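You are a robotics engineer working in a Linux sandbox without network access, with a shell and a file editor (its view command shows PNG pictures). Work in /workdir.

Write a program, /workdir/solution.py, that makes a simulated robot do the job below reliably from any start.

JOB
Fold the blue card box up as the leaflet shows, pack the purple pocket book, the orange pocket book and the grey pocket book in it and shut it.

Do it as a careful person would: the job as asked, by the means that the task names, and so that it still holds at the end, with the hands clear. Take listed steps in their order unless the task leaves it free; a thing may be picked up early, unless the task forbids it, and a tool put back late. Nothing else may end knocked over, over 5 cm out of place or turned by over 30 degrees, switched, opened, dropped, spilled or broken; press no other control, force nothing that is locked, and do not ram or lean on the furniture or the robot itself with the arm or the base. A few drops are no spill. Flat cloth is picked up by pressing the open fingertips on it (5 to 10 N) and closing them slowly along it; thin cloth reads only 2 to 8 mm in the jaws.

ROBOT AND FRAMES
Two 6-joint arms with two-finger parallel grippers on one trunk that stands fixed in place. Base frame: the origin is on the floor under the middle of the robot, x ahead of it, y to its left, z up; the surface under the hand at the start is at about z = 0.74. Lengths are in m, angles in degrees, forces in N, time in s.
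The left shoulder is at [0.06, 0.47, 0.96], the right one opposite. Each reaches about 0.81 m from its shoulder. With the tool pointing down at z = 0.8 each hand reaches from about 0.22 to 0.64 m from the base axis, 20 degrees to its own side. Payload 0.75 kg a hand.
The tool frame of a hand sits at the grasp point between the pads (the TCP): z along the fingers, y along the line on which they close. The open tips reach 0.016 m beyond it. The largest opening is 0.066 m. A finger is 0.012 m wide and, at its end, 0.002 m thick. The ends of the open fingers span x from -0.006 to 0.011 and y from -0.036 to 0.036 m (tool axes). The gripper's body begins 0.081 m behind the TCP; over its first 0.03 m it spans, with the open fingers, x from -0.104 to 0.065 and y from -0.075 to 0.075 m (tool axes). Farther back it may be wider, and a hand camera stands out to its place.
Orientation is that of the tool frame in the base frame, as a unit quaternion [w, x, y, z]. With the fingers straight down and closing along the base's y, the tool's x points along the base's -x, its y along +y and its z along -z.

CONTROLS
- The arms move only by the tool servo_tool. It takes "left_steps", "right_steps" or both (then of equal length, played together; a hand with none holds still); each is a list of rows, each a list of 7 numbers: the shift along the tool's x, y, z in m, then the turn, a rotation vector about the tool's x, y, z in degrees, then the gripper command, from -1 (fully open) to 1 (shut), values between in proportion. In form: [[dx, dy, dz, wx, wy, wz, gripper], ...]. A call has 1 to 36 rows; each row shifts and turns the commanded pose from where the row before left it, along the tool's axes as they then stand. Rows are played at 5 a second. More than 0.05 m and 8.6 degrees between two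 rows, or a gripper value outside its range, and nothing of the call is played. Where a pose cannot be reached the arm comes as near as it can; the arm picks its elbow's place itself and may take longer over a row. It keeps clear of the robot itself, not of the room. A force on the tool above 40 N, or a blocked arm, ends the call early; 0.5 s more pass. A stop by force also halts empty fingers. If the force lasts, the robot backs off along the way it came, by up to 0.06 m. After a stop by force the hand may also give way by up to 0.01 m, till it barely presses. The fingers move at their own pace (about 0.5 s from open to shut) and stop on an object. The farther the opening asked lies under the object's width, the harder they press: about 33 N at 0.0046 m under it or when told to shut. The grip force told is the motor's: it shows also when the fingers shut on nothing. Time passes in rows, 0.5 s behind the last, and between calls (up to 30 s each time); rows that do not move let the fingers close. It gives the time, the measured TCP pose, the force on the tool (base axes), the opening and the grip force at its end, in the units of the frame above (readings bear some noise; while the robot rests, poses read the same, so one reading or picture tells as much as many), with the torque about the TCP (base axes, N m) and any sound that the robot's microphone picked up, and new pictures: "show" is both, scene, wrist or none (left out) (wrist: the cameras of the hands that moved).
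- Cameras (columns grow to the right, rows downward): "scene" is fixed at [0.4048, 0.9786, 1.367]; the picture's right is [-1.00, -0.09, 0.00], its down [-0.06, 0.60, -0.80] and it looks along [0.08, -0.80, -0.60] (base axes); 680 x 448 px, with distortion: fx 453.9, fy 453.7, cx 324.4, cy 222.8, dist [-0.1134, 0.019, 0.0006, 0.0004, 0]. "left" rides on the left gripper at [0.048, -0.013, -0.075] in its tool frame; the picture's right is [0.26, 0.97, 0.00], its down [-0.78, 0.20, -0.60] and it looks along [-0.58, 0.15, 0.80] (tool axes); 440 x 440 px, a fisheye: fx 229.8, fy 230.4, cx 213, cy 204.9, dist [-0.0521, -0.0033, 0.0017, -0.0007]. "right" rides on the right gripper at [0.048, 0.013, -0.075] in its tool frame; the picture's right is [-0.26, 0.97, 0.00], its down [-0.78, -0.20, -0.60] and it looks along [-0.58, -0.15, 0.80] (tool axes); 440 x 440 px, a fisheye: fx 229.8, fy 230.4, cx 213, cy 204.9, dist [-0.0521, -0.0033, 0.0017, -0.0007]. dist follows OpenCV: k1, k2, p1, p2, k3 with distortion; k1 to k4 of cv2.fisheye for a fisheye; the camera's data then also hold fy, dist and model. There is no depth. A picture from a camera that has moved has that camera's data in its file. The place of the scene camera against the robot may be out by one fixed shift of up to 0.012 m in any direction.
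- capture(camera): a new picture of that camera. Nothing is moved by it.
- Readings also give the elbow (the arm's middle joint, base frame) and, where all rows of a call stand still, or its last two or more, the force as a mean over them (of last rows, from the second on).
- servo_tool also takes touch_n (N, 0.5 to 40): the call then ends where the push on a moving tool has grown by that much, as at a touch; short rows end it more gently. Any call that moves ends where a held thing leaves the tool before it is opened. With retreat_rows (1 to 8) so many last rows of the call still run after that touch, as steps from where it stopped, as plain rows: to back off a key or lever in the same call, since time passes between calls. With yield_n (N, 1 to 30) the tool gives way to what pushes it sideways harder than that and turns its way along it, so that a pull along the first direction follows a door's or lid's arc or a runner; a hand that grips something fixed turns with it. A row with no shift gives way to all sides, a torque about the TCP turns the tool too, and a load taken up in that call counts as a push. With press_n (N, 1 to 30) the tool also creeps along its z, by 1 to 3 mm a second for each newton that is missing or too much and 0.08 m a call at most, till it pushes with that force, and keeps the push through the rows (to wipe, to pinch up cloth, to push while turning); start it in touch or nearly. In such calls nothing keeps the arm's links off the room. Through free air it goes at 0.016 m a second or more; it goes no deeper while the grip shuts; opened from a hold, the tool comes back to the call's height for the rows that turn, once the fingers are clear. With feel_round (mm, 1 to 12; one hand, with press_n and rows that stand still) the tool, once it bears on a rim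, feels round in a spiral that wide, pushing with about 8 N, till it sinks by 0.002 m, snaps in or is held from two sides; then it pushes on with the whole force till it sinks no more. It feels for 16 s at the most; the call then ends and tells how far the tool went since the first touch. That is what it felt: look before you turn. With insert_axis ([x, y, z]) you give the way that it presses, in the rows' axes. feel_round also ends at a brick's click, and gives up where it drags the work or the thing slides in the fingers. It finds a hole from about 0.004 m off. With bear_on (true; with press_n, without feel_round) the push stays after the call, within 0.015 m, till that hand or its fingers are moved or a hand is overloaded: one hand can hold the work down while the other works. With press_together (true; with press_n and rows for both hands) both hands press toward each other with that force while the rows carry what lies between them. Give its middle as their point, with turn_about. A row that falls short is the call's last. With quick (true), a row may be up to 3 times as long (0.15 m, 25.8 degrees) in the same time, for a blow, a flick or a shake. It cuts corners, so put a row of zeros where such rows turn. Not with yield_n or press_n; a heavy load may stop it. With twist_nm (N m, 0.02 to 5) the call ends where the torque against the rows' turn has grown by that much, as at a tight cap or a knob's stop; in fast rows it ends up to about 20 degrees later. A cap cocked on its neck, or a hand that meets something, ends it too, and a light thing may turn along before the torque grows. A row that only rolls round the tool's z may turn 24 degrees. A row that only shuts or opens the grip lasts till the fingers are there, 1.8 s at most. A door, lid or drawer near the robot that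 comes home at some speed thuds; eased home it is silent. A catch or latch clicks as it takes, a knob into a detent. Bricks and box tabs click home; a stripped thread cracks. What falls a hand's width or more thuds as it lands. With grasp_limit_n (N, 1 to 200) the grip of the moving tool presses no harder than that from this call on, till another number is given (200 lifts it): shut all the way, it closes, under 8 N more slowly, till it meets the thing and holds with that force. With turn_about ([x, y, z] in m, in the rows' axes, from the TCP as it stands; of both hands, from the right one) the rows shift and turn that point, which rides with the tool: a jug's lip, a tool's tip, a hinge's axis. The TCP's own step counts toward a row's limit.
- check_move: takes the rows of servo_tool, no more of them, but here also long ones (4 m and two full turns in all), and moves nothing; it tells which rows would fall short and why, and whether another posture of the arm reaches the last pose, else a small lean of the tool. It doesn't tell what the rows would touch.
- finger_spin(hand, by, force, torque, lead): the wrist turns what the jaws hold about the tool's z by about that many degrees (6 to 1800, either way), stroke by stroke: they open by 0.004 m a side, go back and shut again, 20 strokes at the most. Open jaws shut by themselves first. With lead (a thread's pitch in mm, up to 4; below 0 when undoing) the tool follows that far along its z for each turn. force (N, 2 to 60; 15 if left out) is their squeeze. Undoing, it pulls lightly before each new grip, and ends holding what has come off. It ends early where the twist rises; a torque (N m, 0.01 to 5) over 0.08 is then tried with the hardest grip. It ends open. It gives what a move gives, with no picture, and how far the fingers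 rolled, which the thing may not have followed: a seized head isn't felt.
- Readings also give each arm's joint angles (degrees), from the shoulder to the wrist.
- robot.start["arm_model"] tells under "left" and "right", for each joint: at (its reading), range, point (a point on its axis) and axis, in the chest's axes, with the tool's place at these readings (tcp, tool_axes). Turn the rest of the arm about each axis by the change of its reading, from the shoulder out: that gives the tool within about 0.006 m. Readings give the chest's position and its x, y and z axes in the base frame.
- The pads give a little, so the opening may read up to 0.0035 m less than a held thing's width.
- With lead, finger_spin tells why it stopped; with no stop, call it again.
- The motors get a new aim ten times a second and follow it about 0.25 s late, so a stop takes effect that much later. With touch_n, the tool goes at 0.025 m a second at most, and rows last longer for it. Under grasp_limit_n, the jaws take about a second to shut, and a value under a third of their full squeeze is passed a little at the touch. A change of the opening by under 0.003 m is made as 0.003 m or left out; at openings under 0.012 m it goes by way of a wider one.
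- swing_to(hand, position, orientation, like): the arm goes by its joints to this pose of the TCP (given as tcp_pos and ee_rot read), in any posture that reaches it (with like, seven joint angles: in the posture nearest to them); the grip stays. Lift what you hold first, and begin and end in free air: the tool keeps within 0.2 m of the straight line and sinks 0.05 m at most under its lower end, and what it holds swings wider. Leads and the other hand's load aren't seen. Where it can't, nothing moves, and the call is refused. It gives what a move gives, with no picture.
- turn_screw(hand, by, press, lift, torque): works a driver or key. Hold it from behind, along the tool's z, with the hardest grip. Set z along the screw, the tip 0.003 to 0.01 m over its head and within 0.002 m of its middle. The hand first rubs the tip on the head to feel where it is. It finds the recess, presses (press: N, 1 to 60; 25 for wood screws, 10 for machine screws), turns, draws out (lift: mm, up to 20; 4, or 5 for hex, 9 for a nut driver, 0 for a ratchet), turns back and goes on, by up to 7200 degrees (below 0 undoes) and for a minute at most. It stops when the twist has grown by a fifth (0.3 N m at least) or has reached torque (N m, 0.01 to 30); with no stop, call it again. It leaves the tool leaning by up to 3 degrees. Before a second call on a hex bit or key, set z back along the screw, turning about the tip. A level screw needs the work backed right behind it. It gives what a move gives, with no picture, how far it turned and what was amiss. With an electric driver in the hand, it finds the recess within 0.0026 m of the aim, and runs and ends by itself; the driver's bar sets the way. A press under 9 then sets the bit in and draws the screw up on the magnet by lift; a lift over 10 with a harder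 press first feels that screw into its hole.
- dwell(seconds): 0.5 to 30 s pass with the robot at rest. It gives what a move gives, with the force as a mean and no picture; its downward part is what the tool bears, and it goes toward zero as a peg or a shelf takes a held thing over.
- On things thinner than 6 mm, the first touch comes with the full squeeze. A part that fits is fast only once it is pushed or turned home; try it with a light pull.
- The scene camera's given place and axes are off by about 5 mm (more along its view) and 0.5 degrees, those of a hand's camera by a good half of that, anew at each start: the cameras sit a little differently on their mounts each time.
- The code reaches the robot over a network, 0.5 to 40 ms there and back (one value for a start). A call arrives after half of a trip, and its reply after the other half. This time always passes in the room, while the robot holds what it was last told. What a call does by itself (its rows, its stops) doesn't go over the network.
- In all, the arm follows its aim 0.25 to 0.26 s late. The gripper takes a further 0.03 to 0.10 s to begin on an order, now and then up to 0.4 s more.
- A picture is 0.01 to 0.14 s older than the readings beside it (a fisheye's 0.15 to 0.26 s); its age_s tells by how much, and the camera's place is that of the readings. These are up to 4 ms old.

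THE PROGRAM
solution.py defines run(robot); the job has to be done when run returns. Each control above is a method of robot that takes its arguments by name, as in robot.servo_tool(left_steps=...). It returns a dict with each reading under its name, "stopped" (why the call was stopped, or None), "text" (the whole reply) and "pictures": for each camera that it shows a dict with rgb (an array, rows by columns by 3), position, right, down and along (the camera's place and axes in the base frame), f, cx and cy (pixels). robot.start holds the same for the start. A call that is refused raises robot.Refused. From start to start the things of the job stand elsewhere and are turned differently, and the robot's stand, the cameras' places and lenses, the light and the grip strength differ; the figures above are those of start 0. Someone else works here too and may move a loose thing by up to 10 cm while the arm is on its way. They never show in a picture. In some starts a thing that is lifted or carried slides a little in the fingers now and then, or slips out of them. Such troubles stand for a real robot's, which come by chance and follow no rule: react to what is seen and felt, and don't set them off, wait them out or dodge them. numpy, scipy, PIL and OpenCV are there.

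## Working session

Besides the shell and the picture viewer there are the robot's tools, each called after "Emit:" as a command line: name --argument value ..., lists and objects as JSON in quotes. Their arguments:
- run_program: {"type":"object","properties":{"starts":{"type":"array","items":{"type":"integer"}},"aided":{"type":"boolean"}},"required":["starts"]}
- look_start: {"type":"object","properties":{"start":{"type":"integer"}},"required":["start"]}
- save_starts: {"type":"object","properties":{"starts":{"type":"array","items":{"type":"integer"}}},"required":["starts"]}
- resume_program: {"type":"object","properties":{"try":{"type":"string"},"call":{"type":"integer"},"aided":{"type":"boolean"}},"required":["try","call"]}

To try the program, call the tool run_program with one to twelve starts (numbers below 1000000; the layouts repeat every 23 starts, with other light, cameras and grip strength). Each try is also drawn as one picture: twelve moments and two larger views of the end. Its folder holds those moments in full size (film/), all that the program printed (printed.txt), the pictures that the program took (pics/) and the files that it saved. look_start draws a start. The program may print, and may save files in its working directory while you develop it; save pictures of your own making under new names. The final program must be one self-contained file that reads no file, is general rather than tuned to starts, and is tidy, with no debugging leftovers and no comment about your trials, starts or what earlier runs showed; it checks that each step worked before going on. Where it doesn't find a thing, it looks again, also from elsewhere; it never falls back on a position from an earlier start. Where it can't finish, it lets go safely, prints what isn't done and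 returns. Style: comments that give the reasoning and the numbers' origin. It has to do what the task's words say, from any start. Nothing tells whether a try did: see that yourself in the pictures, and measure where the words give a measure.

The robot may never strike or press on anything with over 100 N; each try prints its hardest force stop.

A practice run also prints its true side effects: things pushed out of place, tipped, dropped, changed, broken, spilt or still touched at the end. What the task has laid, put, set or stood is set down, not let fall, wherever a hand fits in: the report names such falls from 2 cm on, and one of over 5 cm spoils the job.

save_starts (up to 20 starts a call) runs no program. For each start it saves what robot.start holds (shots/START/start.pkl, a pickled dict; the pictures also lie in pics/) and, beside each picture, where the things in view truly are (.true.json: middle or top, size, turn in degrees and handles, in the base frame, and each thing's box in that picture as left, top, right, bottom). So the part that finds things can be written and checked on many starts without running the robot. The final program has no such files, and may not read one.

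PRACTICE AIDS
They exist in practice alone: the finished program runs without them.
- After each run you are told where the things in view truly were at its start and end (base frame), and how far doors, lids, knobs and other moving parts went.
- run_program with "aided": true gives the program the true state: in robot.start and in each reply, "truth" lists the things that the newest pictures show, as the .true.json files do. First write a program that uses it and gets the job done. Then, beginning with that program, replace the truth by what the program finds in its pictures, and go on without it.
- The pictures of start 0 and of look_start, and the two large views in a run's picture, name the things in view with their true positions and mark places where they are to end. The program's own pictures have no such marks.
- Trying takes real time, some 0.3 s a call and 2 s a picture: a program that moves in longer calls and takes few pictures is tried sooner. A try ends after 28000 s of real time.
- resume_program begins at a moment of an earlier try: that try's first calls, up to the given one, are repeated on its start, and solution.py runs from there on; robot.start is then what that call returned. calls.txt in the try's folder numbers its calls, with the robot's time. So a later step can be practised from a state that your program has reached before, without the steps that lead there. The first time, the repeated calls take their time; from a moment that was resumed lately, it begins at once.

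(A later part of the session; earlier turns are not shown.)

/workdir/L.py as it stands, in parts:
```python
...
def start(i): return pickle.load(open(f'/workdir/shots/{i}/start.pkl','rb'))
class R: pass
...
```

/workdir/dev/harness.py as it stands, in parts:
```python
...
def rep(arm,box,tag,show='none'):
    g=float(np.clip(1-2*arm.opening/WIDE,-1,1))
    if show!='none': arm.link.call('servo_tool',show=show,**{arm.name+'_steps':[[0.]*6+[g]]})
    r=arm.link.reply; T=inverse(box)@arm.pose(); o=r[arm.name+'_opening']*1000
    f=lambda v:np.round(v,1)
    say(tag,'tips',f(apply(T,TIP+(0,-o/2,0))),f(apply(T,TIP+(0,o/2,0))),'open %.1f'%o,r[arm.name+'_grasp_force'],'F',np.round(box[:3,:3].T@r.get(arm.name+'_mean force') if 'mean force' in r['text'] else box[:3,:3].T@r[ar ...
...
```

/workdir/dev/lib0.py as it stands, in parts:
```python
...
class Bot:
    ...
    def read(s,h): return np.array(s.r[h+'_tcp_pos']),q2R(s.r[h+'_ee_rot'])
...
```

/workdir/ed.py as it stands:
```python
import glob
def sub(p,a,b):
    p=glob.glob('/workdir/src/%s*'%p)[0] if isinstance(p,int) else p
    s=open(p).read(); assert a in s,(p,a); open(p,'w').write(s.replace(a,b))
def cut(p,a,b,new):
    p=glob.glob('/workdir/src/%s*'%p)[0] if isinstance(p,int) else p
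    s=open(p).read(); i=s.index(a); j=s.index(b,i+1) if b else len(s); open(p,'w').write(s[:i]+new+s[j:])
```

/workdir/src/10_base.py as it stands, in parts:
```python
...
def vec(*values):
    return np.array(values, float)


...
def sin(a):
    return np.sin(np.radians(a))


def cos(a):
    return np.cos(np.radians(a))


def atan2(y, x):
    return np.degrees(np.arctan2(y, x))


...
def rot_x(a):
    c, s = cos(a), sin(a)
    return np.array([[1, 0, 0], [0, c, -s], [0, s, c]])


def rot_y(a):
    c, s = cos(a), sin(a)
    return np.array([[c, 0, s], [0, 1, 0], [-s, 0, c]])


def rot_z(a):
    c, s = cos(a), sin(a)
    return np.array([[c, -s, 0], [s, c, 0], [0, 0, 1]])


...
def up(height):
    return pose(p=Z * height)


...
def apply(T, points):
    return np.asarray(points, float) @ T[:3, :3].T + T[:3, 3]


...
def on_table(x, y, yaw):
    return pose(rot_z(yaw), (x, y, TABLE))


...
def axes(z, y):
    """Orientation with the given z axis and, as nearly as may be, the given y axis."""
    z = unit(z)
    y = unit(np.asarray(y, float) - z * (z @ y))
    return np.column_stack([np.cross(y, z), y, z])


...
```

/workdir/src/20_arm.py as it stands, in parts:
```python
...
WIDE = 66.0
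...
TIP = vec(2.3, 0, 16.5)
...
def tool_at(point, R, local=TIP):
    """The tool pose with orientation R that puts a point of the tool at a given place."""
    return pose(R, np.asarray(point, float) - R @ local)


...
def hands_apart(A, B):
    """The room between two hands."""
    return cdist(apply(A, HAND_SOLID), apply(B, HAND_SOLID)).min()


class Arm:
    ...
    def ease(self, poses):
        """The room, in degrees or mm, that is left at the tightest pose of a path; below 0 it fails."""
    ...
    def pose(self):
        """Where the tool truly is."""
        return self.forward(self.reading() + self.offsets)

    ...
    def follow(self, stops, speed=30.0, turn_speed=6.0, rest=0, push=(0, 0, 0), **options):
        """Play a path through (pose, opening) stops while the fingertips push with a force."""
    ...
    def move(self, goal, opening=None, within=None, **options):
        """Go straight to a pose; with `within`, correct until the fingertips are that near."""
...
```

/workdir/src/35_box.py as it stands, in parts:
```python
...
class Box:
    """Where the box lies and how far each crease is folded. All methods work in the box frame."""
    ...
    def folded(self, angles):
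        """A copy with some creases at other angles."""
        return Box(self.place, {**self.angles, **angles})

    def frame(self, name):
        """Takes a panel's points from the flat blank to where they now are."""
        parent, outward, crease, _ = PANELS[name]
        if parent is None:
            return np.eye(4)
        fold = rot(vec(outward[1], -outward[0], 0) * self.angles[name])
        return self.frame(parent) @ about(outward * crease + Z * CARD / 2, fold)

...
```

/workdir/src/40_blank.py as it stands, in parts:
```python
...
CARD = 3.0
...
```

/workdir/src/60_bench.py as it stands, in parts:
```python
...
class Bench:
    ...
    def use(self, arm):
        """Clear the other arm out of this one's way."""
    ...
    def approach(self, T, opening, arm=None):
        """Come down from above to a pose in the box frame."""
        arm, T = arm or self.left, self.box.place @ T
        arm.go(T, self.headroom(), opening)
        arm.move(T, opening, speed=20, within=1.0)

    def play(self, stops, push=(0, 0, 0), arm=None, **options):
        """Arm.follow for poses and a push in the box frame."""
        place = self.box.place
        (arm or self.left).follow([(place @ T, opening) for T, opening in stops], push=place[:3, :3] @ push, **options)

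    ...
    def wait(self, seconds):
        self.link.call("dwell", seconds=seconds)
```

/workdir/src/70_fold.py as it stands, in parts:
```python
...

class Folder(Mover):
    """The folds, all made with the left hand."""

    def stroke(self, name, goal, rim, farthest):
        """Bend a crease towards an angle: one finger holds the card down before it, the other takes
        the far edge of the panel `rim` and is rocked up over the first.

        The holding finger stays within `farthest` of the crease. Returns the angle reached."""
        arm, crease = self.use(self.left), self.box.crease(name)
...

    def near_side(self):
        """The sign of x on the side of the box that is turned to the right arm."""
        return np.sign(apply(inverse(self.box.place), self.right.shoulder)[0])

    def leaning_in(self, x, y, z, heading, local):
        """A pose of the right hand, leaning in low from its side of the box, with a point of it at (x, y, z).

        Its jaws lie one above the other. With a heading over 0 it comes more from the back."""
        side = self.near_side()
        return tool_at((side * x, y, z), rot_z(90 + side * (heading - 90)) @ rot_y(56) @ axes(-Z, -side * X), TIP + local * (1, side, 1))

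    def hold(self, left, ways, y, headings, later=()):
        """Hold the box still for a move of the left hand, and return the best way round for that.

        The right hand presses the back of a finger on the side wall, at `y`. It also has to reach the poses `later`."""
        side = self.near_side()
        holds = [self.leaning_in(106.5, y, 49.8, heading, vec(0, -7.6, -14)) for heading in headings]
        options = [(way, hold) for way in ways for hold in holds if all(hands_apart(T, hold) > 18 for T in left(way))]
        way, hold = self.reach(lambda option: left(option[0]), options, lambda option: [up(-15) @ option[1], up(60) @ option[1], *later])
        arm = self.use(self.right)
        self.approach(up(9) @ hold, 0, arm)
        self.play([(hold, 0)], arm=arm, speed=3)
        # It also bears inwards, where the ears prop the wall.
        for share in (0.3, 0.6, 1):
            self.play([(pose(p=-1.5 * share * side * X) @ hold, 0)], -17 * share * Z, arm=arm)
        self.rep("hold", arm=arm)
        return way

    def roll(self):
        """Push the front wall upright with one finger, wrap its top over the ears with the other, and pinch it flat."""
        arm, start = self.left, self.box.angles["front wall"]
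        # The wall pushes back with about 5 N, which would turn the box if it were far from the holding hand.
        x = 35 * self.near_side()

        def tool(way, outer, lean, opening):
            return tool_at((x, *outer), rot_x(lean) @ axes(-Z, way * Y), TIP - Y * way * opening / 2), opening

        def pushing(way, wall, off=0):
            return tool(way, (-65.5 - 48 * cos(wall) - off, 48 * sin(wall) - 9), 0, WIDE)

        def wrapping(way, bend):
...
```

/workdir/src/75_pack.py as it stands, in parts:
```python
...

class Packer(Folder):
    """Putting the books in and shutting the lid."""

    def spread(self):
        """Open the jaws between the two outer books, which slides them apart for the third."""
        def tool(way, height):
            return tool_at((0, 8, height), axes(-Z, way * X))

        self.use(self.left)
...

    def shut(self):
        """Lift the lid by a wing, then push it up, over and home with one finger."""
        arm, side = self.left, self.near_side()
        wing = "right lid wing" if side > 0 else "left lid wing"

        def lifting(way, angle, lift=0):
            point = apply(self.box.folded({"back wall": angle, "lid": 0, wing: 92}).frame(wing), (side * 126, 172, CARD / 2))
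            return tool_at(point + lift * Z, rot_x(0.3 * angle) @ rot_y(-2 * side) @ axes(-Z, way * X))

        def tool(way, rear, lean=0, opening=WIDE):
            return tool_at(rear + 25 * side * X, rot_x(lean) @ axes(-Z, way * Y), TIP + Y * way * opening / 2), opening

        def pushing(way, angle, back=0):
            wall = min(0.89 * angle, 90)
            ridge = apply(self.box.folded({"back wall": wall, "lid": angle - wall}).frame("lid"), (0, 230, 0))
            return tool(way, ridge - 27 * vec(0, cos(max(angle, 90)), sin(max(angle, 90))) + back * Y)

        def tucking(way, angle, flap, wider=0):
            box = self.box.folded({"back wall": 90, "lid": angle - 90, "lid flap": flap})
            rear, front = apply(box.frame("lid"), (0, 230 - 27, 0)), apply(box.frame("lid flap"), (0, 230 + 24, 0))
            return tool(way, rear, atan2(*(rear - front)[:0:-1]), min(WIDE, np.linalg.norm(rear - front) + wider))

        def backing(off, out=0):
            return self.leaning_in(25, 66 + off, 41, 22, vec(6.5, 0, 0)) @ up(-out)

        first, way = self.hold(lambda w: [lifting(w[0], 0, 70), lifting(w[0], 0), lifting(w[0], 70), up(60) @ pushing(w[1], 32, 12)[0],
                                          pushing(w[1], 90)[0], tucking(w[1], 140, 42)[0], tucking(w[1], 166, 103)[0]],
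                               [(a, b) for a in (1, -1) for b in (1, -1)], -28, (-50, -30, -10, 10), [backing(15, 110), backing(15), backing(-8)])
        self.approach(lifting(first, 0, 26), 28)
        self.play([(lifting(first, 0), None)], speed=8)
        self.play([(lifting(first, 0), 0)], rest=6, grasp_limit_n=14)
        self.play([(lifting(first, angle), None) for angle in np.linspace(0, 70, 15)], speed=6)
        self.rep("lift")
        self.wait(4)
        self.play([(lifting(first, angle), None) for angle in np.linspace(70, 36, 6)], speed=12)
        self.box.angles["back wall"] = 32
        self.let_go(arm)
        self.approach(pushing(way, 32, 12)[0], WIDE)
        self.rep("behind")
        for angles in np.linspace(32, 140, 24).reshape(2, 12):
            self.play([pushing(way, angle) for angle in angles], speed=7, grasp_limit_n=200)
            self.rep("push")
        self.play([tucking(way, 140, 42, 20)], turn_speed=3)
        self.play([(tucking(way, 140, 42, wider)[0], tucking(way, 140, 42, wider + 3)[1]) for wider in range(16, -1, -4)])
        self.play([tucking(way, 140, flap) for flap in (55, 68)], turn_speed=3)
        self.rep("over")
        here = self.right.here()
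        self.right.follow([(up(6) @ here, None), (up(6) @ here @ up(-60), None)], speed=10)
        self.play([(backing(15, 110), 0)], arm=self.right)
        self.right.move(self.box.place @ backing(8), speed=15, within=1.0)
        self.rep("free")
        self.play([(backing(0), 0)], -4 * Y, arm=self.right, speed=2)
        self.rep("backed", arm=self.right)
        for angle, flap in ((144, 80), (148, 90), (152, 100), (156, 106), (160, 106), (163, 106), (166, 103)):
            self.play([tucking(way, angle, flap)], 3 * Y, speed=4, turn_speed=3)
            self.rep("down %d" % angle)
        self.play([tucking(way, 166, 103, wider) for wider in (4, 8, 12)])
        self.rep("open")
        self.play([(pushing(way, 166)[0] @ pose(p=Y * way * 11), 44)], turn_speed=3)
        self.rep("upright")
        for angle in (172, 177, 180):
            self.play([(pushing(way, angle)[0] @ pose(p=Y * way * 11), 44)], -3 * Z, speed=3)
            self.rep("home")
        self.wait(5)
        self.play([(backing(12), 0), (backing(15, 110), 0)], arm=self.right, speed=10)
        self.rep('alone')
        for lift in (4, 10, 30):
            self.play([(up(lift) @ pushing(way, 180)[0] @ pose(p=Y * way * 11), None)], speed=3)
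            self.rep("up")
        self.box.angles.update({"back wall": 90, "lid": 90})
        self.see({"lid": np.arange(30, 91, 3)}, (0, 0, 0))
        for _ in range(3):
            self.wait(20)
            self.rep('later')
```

```bash
cd /workdir && cat mock.py | cut -c1-200; python3 - <<'EOF'
exec(open('L.py').read())
for way in (1,-1):
  for nm,T in (('lift0',tool_at((101,172,25),axes(-Z,way*X))),('lift70',tool_at((101,78,110),rot_x(21)@axes(-Z,way*X))),('tuck',tool_at((25,-24,73),rot_x(38)@axes(-Z,way*Y),TIP+Y*way*17))):
    print(way,nm,[round(hands_apart(T,tool_at((106.5,-28,49.8),rot_z(h)@rot_y(56)@axes(-Z,-X),TIP-(0,7.6,14)))) for h in (-50,-30,-10,10)])
EOF
```

```text
# kinematic dry run: no physics, no pictures
exec(open('L.py').read())
import sys
exec(open('dev/hooks.py').read()); RESUME=FROM=UNTIL=None; exec(open(sys.argv[1]).read())
Arm.lag=lambda self,q,h: np.zeros(6)
class Mock:
    def __init__(s,i):
        s.start=dict(start(i)); s.i=i; s.t=0; s.warn=[]; s.calls=0; s.pics=0
    def servo_tool(s,**kw):
        s.calls+=1; r=dict(stopped=None,text='heard: click, click')
        for n in ('left','right'):
            if n+'_steps' not in kw: continue
            arm=s.link.arms[n]; q=arm.reading(); T=arm.forward(q); rows=kw[n+'_steps']; assert 0<len(rows)<=36; s.t+=len(rows)/5+.5
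            for row in rows:
                T=T@pose(rot(row[3:6]),np.array(row[:3])*1000); q=arm.joints(T,q); hand=apply(T,HAND_POINTS)
                bad=[k for k,b in dict(limit=(q<JOINT_MIN).any() or (q>JOINT_MAX).any(),stand=np.maximum(hand[:,0]-172,hand[:,2]-838).min()<0,table=hand[40:,2].min()<745,sing=abs(q[4])<5).items() if b
                if bad:
                    w=n[0]+':'+bad[0]+'@'+'/'.join(f.name for f in traceback.extract_stack()[-9:-4] if f.name not in('<lambda>','attempt','main'))
                    if w not in s.warn: s.warn.append(w)
            o=(1-rows[-1][6])*33; st=[f.name for f in traceback.extract_stack()]
            if kw.get('grasp_limit_n')==9: o+=8
            if o<1: o=53 if 'carry' in st else 9 if 'roll' in st or 'slide' in st or 'seat_tabs' in st else 2
            r.update({n+'_joint angles':np.insert(q,2,0),n+'_tcp_pos':T[:3,3]/1000,n+'_opening':o/1000})
        return r
    def dwell(s,seconds): s.t+=seconds; return dict(text='',stopped=None)
def look(self): self.link.robot.pics+=1; self.link.robot.t+=1; return self
Arm.look=look
def find_things(self):
    r=self.link.robot; r.link=self.link; r.J=self; T=truth0(r.i); P=lambda t:on_table(*np.array(t['centre'][:2])*1000,t['yaw'])
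    place=P(T['box']); self.box=Box(place); r.books={c:P(T[c+' pocket book']) for c in PACKING_ORDER}
    self.use(self.left).park()
    for a in (self.left,self.right): self.survey(self.use(a),place)
    self.find_books(PACKING_ORDER)
    t=self.table=Table.__new__(Table); t.free=np.zeros((534,267),np.uint8); o=apply(place,np.c_[OUTLINE,0*OUTLINE[:,0]])
    t.paint(t.free,np.array([(x,y) for x in (min(215,o[:,0].min()),o[:,0].max()+40) for y in (-650,o[:,1].max())]),1,0)
    for k,v in T.items():
        if 'block' in k: t.paint(t.free,apply(P(v),BOOK_CORNERS*.6),0,5)
    t.paint(t.free,o,1,21); t.firm=hull(np.vstack([o]+[apply(B,BOOK_CORNERS) for B in r.books.values()])); t.air=np.zeros_like(t.free); t.paint(t.air,np.vstack([o+(x,y,0) for x in (0,-300) for y in (0
Bench.find_things=find_things
find_cut_edge=lambda *a:88
match_blank=lambda c,*a:(1,None); fit_blank=lambda *a:(0,0,0)
match_box=lambda c,box,*a:(box,1); fit_box=lambda c,box,*a:(box,99)
def find_book(c,colour,frame,reach):
    B=c.link.robot.books[colour]; J=c.link.robot.J
    return (J.whereabouts(colour) if J.table else B),0.9
Bench.check_box=Bench.check_book=Bench.rep=lambda *a,**k:None
Bench.mark=lambda s,n:say(n)
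for i in (list(map(int,sys.argv[2:])) or range(23)):
    r=Mock(i); OUT.clear(); t0=time.time(); err=''
    try: main(r)
    except Failed as e: err='FAILED '+str(e)+' '+'/'.join(f.name for f in traceback.extract_tb(sys.exc_info()[2])[2:])
    out=' '.join(w[1][:2]+w[2][0] if w[1]=='carry' else '>'+','.join(str(round(float(x))) for x in re.findall(r'-?[\d.]+',' '.join(w[2:]))) if w[1]=='slide' else w[1][:3] for w in map(str.split,OUT) i
    out=re.sub('fou |sid |inn |fro |rol |loc cal cal cal ','',out)
    print(i,'%ds c%d'%(r.t,time.time()-t0),out,*r.warn,err,flush=True)
1 lift0 [92, 74, 41, 9]
1 lift70 [30, 27, 26, 24]
1 tuck [0, 4, 10, 32]
-1 lift0 [133, 98, 58, 26]
-1 lift70 [52, 46, 42, 24]
-1 tuck [7, 25, 50, 59]
```

```bash
cd /workdir && cat > fm.py <<'EOF'
# fm.py step side: where the box may lie for a two-handed step
exec(open('L.py').read()); import sys
class Done(Exception): pass
r=R(); r.start=start(2); J=Packer(r); side=int(sys.argv[2]); J.near_side=lambda:side
J.box=Box(on_table(400,200,-90),{'front wall':49})
def reach(left,options=(1,-1),right=lambda o:[],pressed=()):
    moves=[(left(o),right(o)) for o in options]; print(len(moves),'options')
    for yaw in (range(-150,1,30) if side>0 else range(0,151,30)):
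        rows=[]
        for x in range(560,259,-50):
            s=''
            for y in range(400,-101,-50):
                P=on_table(x,y,yaw); l=[J.left.ease(P@T for T in a)>4 for a,b in moves]; q=[J.right.ease(P@T for T in b)>4 for a,b in moves]
                s+='#' if any(a and b for a,b in zip(l,q)) else 'x' if any(l) and any(q) else 'l' if any(l) else 'r' if any(q) else '.'
            rows.append(s)
        cols.append(['%-11d'%yaw]+rows)
    raise Done
J.reach=reach; cols=[]
try: getattr(J,sys.argv[1])()
except Done: print('\n'.join('%s  '%x+'  '.join(c) for x,c in zip(['   ',*range(560,259,-50)],zip(*cols))))
EOF
python3 fm.py shut 1; python3 fm.py shut -1; python3 fm.py roll 1; python3 fm.py roll -1
```

```text
6 options
     -150         -120         -90          -60          -30          0          
560  ...........  .........rr  ...........  ...........  ...........  ...........
510  l..........  .......rrrr  ...........  ...........  ...........  lll........
460  lll........  ......rrrrr  ...........  ...........  lllll......  llll.......
410  llll.......  ......rrrrr  ..l......rr  llll.......  llllll.....  lllll......
360  ll.........  ......rrrrr  ..ll...rrrr  llllll.....  lllllll....  llllll.....
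310  l..........  ...........  ......rrrrr  ...........  lllllll....  lllllll....
260  ...........  ...........  ...........  .........rr  ...........  lllllll....
6 options
     0            30           60           90           120          150        
560  lll........  .........rr  ...........  .........rr  ...........  ...........
510  llll.......  ll......rrr  ...........  .......rrrr  ...........  lll........
460  lllll.....r  llll.......  lll........  lll...rrrrr  lllll....rr  llll.......
410  llllll.....  ...........  ...........  lllll......  llllll.rrrr  lllll......
360  llllll.....  ...........  ...........  ...........  llllll#rrrr  lllll......
310  ...........  ...........  ...........  ...........  ...........  llllll...rr
260  ...........  ...........  ...........  ...........  ...........  llllll..rrr
8 options
     -150         -120         -90          -60          -30          0          
560  lllll###rrr  .....r#rrrr  ..llllrrrrr  lllll......  llll.......  l..........
510  llll#####rr  ....rr##rrr  ..lllxxrrrr  llllll....r  lllll......  lll........
460  lll##rrr#rr  ....rr###rr  .llllx##rrr  lllllllrrrr  llllll.....  llll.......
410  llllrrrrr#r  ...rrr###rr  .lllx####rr  llllllxxrrr  llllll.....  lllll......
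360  ll...rrrrr#  ..rrr#####r  .llx#####rr  lllllxxxrrr  lllllll..rr  llllll.....
310  ...........  ..rrrrrrrrr  ..rrrrrrrrr  ....rrrrrrr  lllllll.rrr  llllll.....
260  ...........  ...........  ..rrrrrrrrr  ...rrrrrrrr  .......rrrr  lllllll...r
8 options
     0            30           60           90           120          150        
560  lll....rrrr  .....rrrrrr  .....rrrrrr  .......rrrr  .........rr  ...........
510  llll..rrrrr  ll...rrrrrr  ....rrrrrrr  ......rrrrr  .......rrrr  lllll......
460  lllll.rrrrr  llllrrrrrrr  ll..rrrrrrr  ll..rrrrrrr  llll..rrrrr  lllllll.rrr
410  llllll..rrr  lllll.rrrrr  lll#rrrrrrr  lll#rrrrrrr  lllll#rrrrr  lllllll#rrr
360  llllll.....  llllll.....  lllll......  lll###rrrrr  lllll###rrr  llllll###rr
310  lllllll....  llllll.....  llllll.....  llll###rrrr  llll#####rr  lllll#####r
260  ...........  lllllll....  lllllll....  llllllll...  llll######r  lllll#####r
```

```bash
cd /workdir && python3 - <<'EOF'
from ed import *
cut(70,"    def near_side","    def roll",'''    def hold(self, left, ways, y, headings, later=()):
        """Hold the box still for a move of the left hand, and return the best way round for that.

        The right hand presses the back of a finger on the side wall, at `y`. It also has to reach the poses `later`."""
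        holds = [leaning_in((106.5, y, 49.8), heading, (0, -7.6, -14)) for heading in headings]
        options = [(way, hold) for way in ways for hold in holds if all(hands_apart(T, hold) > 18 for T in left(way))]
        way, hold = self.reach(lambda option: left(option[0]), options, lambda option: [up(-15) @ option[1], up(60) @ option[1], *later])
        arm = self.use(self.right)
        self.approach(up(9) @ hold, 0, arm)
        self.play([(hold, 0)], arm=arm, speed=3)
        # It also bears inwards, where the ears prop the wall.
        for share in (0.3, 0.6, 1):
            self.play([(pose(p=-1.5 * share * X) @ hold, 0)], -17 * share * Z, arm=arm)
        self.rep("hold", arm=arm)
        return way

''')
sub(70,"class Folder(Mover):",'''def leaning_in(point, heading, offset):
    """A pose of the right hand, leaning in low over the box's right side, its jaws one above the other.

    With a heading over 0 it comes more from the back. `offset` leads from the fingertip to the point."""
    return tool_at(point, rot_z(heading) @ rot_y(56) @ axes(-Z, -X), TIP + offset)


class Folder(Mover):''')
sub(70,"x = 35 * self.near_side()","x = 35")
cut(75,"    def shut(self)","        self.box.angles.update({\"back wall\": 90",'''    def shut(self):
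        """Lift the lid by its flap, push it up and over with one finger, and tuck the flap in with the other."""
        arm, x = self.left, XT

        def tool(way, rear, lean=0, opening=WIDE):
            return tool_at(rear + x * X, rot_x(lean) @ rot_y(-TILT) @ axes(-Z, way * Y), TIP + way * vec(4, opening / 2, 0)), opening

        def lifting(way, angle, lift=0):
            lean = np.interp(angle, (0, 35, 70), (0, 0, 20))
            point = apply(self.box.folded({"back wall": angle, "lid": 0, "lid flap": 90 + lean - angle}).frame("lid flap"), (0, 249, 0))
            return tool(way, point + lift * Z, lean, CARD)[0]

        def pushing(way, angle, back=0):
            wall = min(0.89 * angle, 90)
            ridge = apply(self.box.folded({"back wall": wall, "lid": angle - wall}).frame("lid"), (0, 230, 0))
            return tool(way, ridge - 29 * vec(0, cos(max(angle, 90)), sin(max(angle, 90))) + back * Y)

        def tucking(way, angle, flap, wider=0):
            box = self.box.folded({"back wall": 90, "lid": angle - 90, "lid flap": flap})
            rear, front = apply(box.frame("lid"), (0, 230 - 31, 0)), apply(box.frame("lid flap"), (0, 230 + 23, 0))
            return tool(way, rear, atan2(*(rear - front)[:0:-1]), min(WIDE, np.linalg.norm(rear - front) + wider))

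        def backing(off, out=0):
            return leaning_in((x, 66 + off, 41), HB, (6.5, 0, 0)) @ up(-out)

        way = self.hold(lambda w: [pose(p=12 * Y) @ lifting(w, 0, 60), pose(p=12 * Y) @ lifting(w, 0), lifting(w, 70), pushing(w, 90)[0],
                                   tucking(w, 140, 42)[0], tucking(w, 166, 103)[0]],
                        (1, -1), -28, (-50, -30, -10, 10), [backing(15, 110), backing(15), backing(-8)])
        self.approach(pose(p=12 * Y) @ lifting(way, 0, 26), 50)
        self.play([(pose(p=12 * Y) @ lifting(way, 0), None)], speed=8)
        self.play([(pose(p=12 * u * Y) @ lifting(way, 0), 14 + 36 * u) for u in np.linspace(1, 0, 8)])
        self.play([(lifting(way, 0), 0)], rest=3, grasp_limit_n=200)
        self.rep("grip")
        self.play([(lifting(way, angle), None) for angle in np.linspace(0, 70, 15)], speed=7)
        self.rep("lift")
        self.wait(4)
        self.play([(lifting(way, angle), None) for angle in np.linspace(70, 34, 6)], speed=12)
        self.box.angles["back wall"] = 32
        self.play([(lifting(way, 34), WIDE)], rest=2)
        self.play([pushing(way, 32, 14)], speed=15)
        self.rep("behind")
        for angles in np.linspace(32, 140, 24).reshape(2, 12):
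            self.play([pushing(way, angle) for angle in angles], speed=7)
            self.rep("push")
        self.play([tucking(way, 140, 42, 20)], turn_speed=3)
        self.play([(tucking(way, 140, 42, wider)[0], tucking(way, 140, 42, wider + 3)[1]) for wider in range(12, -1, -4)])
        self.play([tucking(way, 140, flap) for flap in (55, 68)], turn_speed=3)
        self.rep("over")
        here = self.right.here()
        self.right.follow([(up(6) @ here, None), (up(6) @ here @ up(-60), None)], speed=10)
        self.play([(backing(15, 110), 0)], arm=self.right)
        self.right.move(self.box.place @ backing(8), speed=15, within=1.0)
        self.rep("free")
        self.play([(backing(0), 0)], -4 * Y, arm=self.right, speed=2)
        self.rep("backed", arm=self.right)
        for angle, flap in ((144, 80), (148, 90), (152, 100), (156, 106), (160, 106), (163, 106), (166, 103)):
            self.play([tucking(way, angle, flap)], 3 * Y, speed=4, turn_speed=3)
            self.rep("down %d" % angle)
        self.play([tucking(way, 166, 103, wider) for wider in (4, 8, 12)])
        self.rep("open")
        self.play([(pushing(way, 166)[0] @ pose(p=Y * way * 9), 48)], turn_speed=3)
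        self.rep("upright")
        for angle in (172, 177, 180):
            self.play([(pushing(way, angle)[0] @ pose(p=Y * way * 9), 48)], -3 * Z, speed=3)
            self.rep("home")
        self.wait(5)
        self.play([(backing(12), 0), (backing(15, 110), 0)], arm=self.right, speed=10)
        self.rep('alone')
        for lift in (4, 10, 30):
            self.play([(up(lift) @ pushing(way, 180)[0] @ pose(p=Y * way * 9), None)], speed=3)
            self.rep("up")
''')
sub(75,"class Packer","XT, TILT, HB = 40, 28, 18\n\n\nclass Packer")
sub('fm.py',"side=int(sys.argv[2]); J.near_side=lambda:side","side=1; exec(sys.argv[2])")
sub('fm.py',"range(-150,1,30)","range(-135,-59,15)")
s=open('fm.py').read().replace('range(560,259,-50)','range(450,269,-30)').replace('range(400,-101,-50)','range(330,-1,-30)'); open('fm.py','w').write(s)
EOF
python3 fm.py shut "XT,TILT,HB=40,28,18"; python3 fm.py shut "XT,TILT,HB=40,40,18"; python3 fm.py shut "XT,TILT,HB=0,28,18"
```

```text
8 options
     -135         -120         -105         -90          -75          -60        
450  ............  ........rrrr  .........rrr  ............  ............  ............
420  ............  ........rrrr  .......rrrrr  ...........r  ............  ......lll...
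390  ............  ........rrrr  ......rrrrrr  l.........rr  ............  .......llll.
360  l...........  l.......rrrr  lll..rrrrrrr  ........rrrr  ............  .......lllll
330  lll.........  lll.........  lll.rrrrrrrr  .......rrrrr  .........llr  ........llll
300  llll........  ............  ............  ......rrrrrr  .........rrr  ............
270  ............  ............  ............  .....rrrrrrr  ........rrrr  ...........r
8 options
     -135         -120         -105         -90          -75          -60        
450  ............  ........rrrr  .........rrr  ............  ............  ............
420  ............  ........rrrr  .......rrrrr  ...........r  ll..........  ............
390  ............  ........rrrr  ......rrrrrr  ll........rr  l...........  ............
360  ............  ........rrrr  ll...rrrrrrr  lllll...rrrr  l...........  ............
330  ll..........  lll.........  llll#rrrrrrr  llll...rrrrr  l..........r  ............
300  lll.........  ............  ............  ......rrrrrr  .........rrr  ............
270  ............  ............  ............  .....rrrrrrr  ........rrrr  ...........r
8 options
     -135         -120         -105         -90          -75          -60        
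450  ............  ........rrrr  ...........r  ............  ............  .......lll..
420  ............  ........rrrr  .........rrr  ............  ............  ........llll
390  ............  ........rrrr  ........rrrr  ll.........r  ............  ........llll
360  ............  l.......rrrr  lll....rrrrr  l.........rr  ..........l.  .........lll
330  ll..........  lll.........  lllll.rrrrrr  l........rrr  ...........r  ............
300  llll........  lllll.......  ............  ........rrrr  ..........rr  ............
270  lllll.......  ............  ............  .......rrrrr  .........rrr  ............
```

```bash
cd /workdir && wc -l src/*.py dev/*.py *.py | tail -60 && cat src/75_pack.py
```

```text
   182 src/65_move.py
   283 src/70_fold.py
   106 src/75_pack.py
    30 dev/e1.py
    12 dev/e10.py
    14 dev/e11.py
    37 dev/e12.py
     6 dev/e13.py
    13 dev/e14.py
     7 dev/e15.py
    21 dev/e16.py
    14 dev/e17.py
    19 dev/e18.py
    17 dev/e2.py
    11 dev/e3.py
    13 dev/e4.py
    17 dev/e5.py
     8 dev/e6.py
    12 dev/e7.py
    21 dev/e8.py
    33 dev/e9.py
     6 dev/f1.py
    19 dev/f2.py
    65 dev/harness.py
    21 dev/hooks.py
   200 dev/job0.py
    77 dev/lib0.py
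     6 dev/rep.py
    27 L.py
    22 cam.py
    19 ds.py
     7 ed.py
    14 fin0.py
     9 fin1.py
    57 fit0.py
    20 fit1.py
    16 fit2.py
    44 fit3.py
    55 fit4.py
    24 fit5.py
    20 fm.py
    21 idfit.py
    27 idfit2.py
    31 idfit3.py
    22 kfit.py
    13 mk.py
    54 mock.py
    20 o.py
    13 sheet.py
  1851 solution.py
    10 t1.py
    18 t2.py
    11 t3.py
     6 t4.py
    16 t5.py
     5 t6.py
    20 t7.py
    14 t8.py
     6 vw.py
  4934 total
# -------------------------------------------------------------------------- packing and shutting

XT, TILT, HB = 40, 28, 18


class Packer(Folder):
    """Putting the books in and shutting the lid."""

    def spread(self):
        """Open the jaws between the two outer books, which slides them apart for the third."""
        def tool(way, height):
            return tool_at((0, 8, height), axes(-Z, way * X))

        self.use(self.left)
        way = self.reach(lambda w: [tool(w, 80), tool(w, 8)])
        self.approach(tool(way, 26), 26)
        self.play([(tool(way, 9), None)], speed=6)
        self.play([(tool(way, 9), opening) for opening in range(30, 63, 4)], rest=2)
        self.left.rise(self.headroom())

    def pack(self):
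        """Lay the books side by side. The fingers widen upwards, so 56 mm is as far out as they go."""
        for colour, x in zip(PACKING_ORDER, (-56, 56, 0)):
            if x == 0:
                self.spread()
            self.bring(colour, pose(p=(x, 8, CARD)), 6)
        self.see()

    def shut(self):
        """Lift the lid by its flap, push it up and over with one finger, and tuck the flap in with the other."""
        arm, x = self.left, XT

        def tool(way, rear, lean=0, opening=WIDE):
            return tool_at(rear + x * X, rot_x(lean) @ rot_y(-TILT) @ axes(-Z, way * Y), TIP + way * vec(4, opening / 2, 0)), opening

        def lifting(way, angle, lift=0):
            lean = np.interp(angle, (0, 35, 70), (0, 0, 20))
            point = apply(self.box.folded({"back wall": angle, "lid": 0, "lid flap": 90 + lean - angle}).frame("lid flap"), (0, 249, 0))
            return tool(way, point + lift * Z, lean, CARD)[0]

        def pushing(way, angle, back=0):
            wall = min(0.89 * angle, 90)
            ridge = apply(self.box.folded({"back wall": wall, "lid": angle - wall}).frame("lid"), (0, 230, 0))
            return tool(way, ridge - 29 * vec(0, cos(max(angle, 90)), sin(max(angle, 90))) + back * Y)

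        def tucking(way, angle, flap, wider=0):
            box = self.box.folded({"back wall": 90, "lid": angle - 90, "lid flap": flap})
            rear, front = apply(box.frame("lid"), (0, 230 - 31, 0)), apply(box.frame("lid flap"), (0, 230 + 23, 0))
            return tool(way, rear, atan2(*(rear - front)[:0:-1]), min(WIDE, np.linalg.norm(rear - front) + wider))

        def backing(off, out=0):
            return leaning_in((x, 66 + off, 41), HB, (6.5, 0, 0)) @ up(-out)

        way = self.hold(lambda w: [pose(p=12 * Y) @ lifting(w, 0, 60), pose(p=12 * Y) @ lifting(w, 0), lifting(w, 70), pushing(w, 90)[0],
                                   tucking(w, 140, 42)[0], tucking(w, 166, 103)[0]],
                        (1, -1), -28, (-50, -30, -10, 10), [backing(15, 110), backing(15), backing(-8)])
        self.approach(pose(p=12 * Y) @ lifting(way, 0, 26), 50)
        self.play([(pose(p=12 * Y) @ lifting(way, 0), None)], speed=8)
        self.play([(pose(p=12 * u * Y) @ lifting(way, 0), 14 + 36 * u) for u in np.linspace(1, 0, 8)])
        self.play([(lifting(way, 0), 0)], rest=3, grasp_limit_n=200)
        self.rep("grip")
        self.play([(lifting(way, angle), None) for angle in np.linspace(0, 70, 15)], speed=7)
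        self.rep("lift")
        self.wait(4)
        self.play([(lifting(way, angle), None) for angle in np.linspace(70, 34, 6)], speed=12)
        self.box.angles["back wall"] = 32
        self.play([(lifting(way, 34), WIDE)], rest=2)
        self.play([pushing(way, 32, 14)], speed=15)
        self.rep("behind")
        for angles in np.linspace(32, 140, 24).reshape(2, 12):
            self.play([pushing(way, angle) for angle in angles], speed=7)
            self.rep("push")
        self.play([tucking(way, 140, 42, 20)], turn_speed=3)
        self.play([(tucking(way, 140, 42, wider)[0], tucking(way, 140, 42, wider + 3)[1]) for wider in range(12, -1, -4)])
        self.play([tucking(way, 140, flap) for flap in (55, 68)], turn_speed=3)
        self.rep("over")
        here = self.right.here()
        self.right.follow([(up(6) @ here, None), (up(6) @ here @ up(-60), None)], speed=10)
        self.play([(backing(15, 110), 0)], arm=self.right)
        self.right.move(self.box.place @ backing(8), speed=15, within=1.0)
        self.rep("free")
        self.play([(backing(0), 0)], -4 * Y, arm=self.right, speed=2)
        self.rep("backed", arm=self.right)
        for angle, flap in ((144, 80), (148, 90), (152, 100), (156, 106), (160, 106), (163, 106), (166, 103)):
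            self.play([tucking(way, angle, flap)], 3 * Y, speed=4, turn_speed=3)
            self.rep("down %d" % angle)
        self.play([tucking(way, 166, 103, wider) for wider in (4, 8, 12)])
        self.rep("open")
        self.play([(pushing(way, 166)[0] @ pose(p=Y * way * 9), 48)], turn_speed=3)
        self.rep("upright")
        for angle in (172, 177, 180):
            self.play([(pushing(way, angle)[0] @ pose(p=Y * way * 9), 48)], -3 * Z, speed=3)
            self.rep("home")
        self.wait(5)
        self.play([(backing(12), 0), (backing(15, 110), 0)], arm=self.right, speed=10)
        self.rep('alone')
        for lift in (4, 10, 30):
            self.play([(up(lift) @ pushing(way, 180)[0] @ pose(p=Y * way * 9), None)], speed=3)
            self.rep("up")
        self.box.angles.update({"back wall": 90, "lid": 90})
        self.see({"lid": np.arange(30, 91, 3)}, (0, 0, 0))
        for _ in range(3):
            self.wait(20)
            self.rep('later')
```

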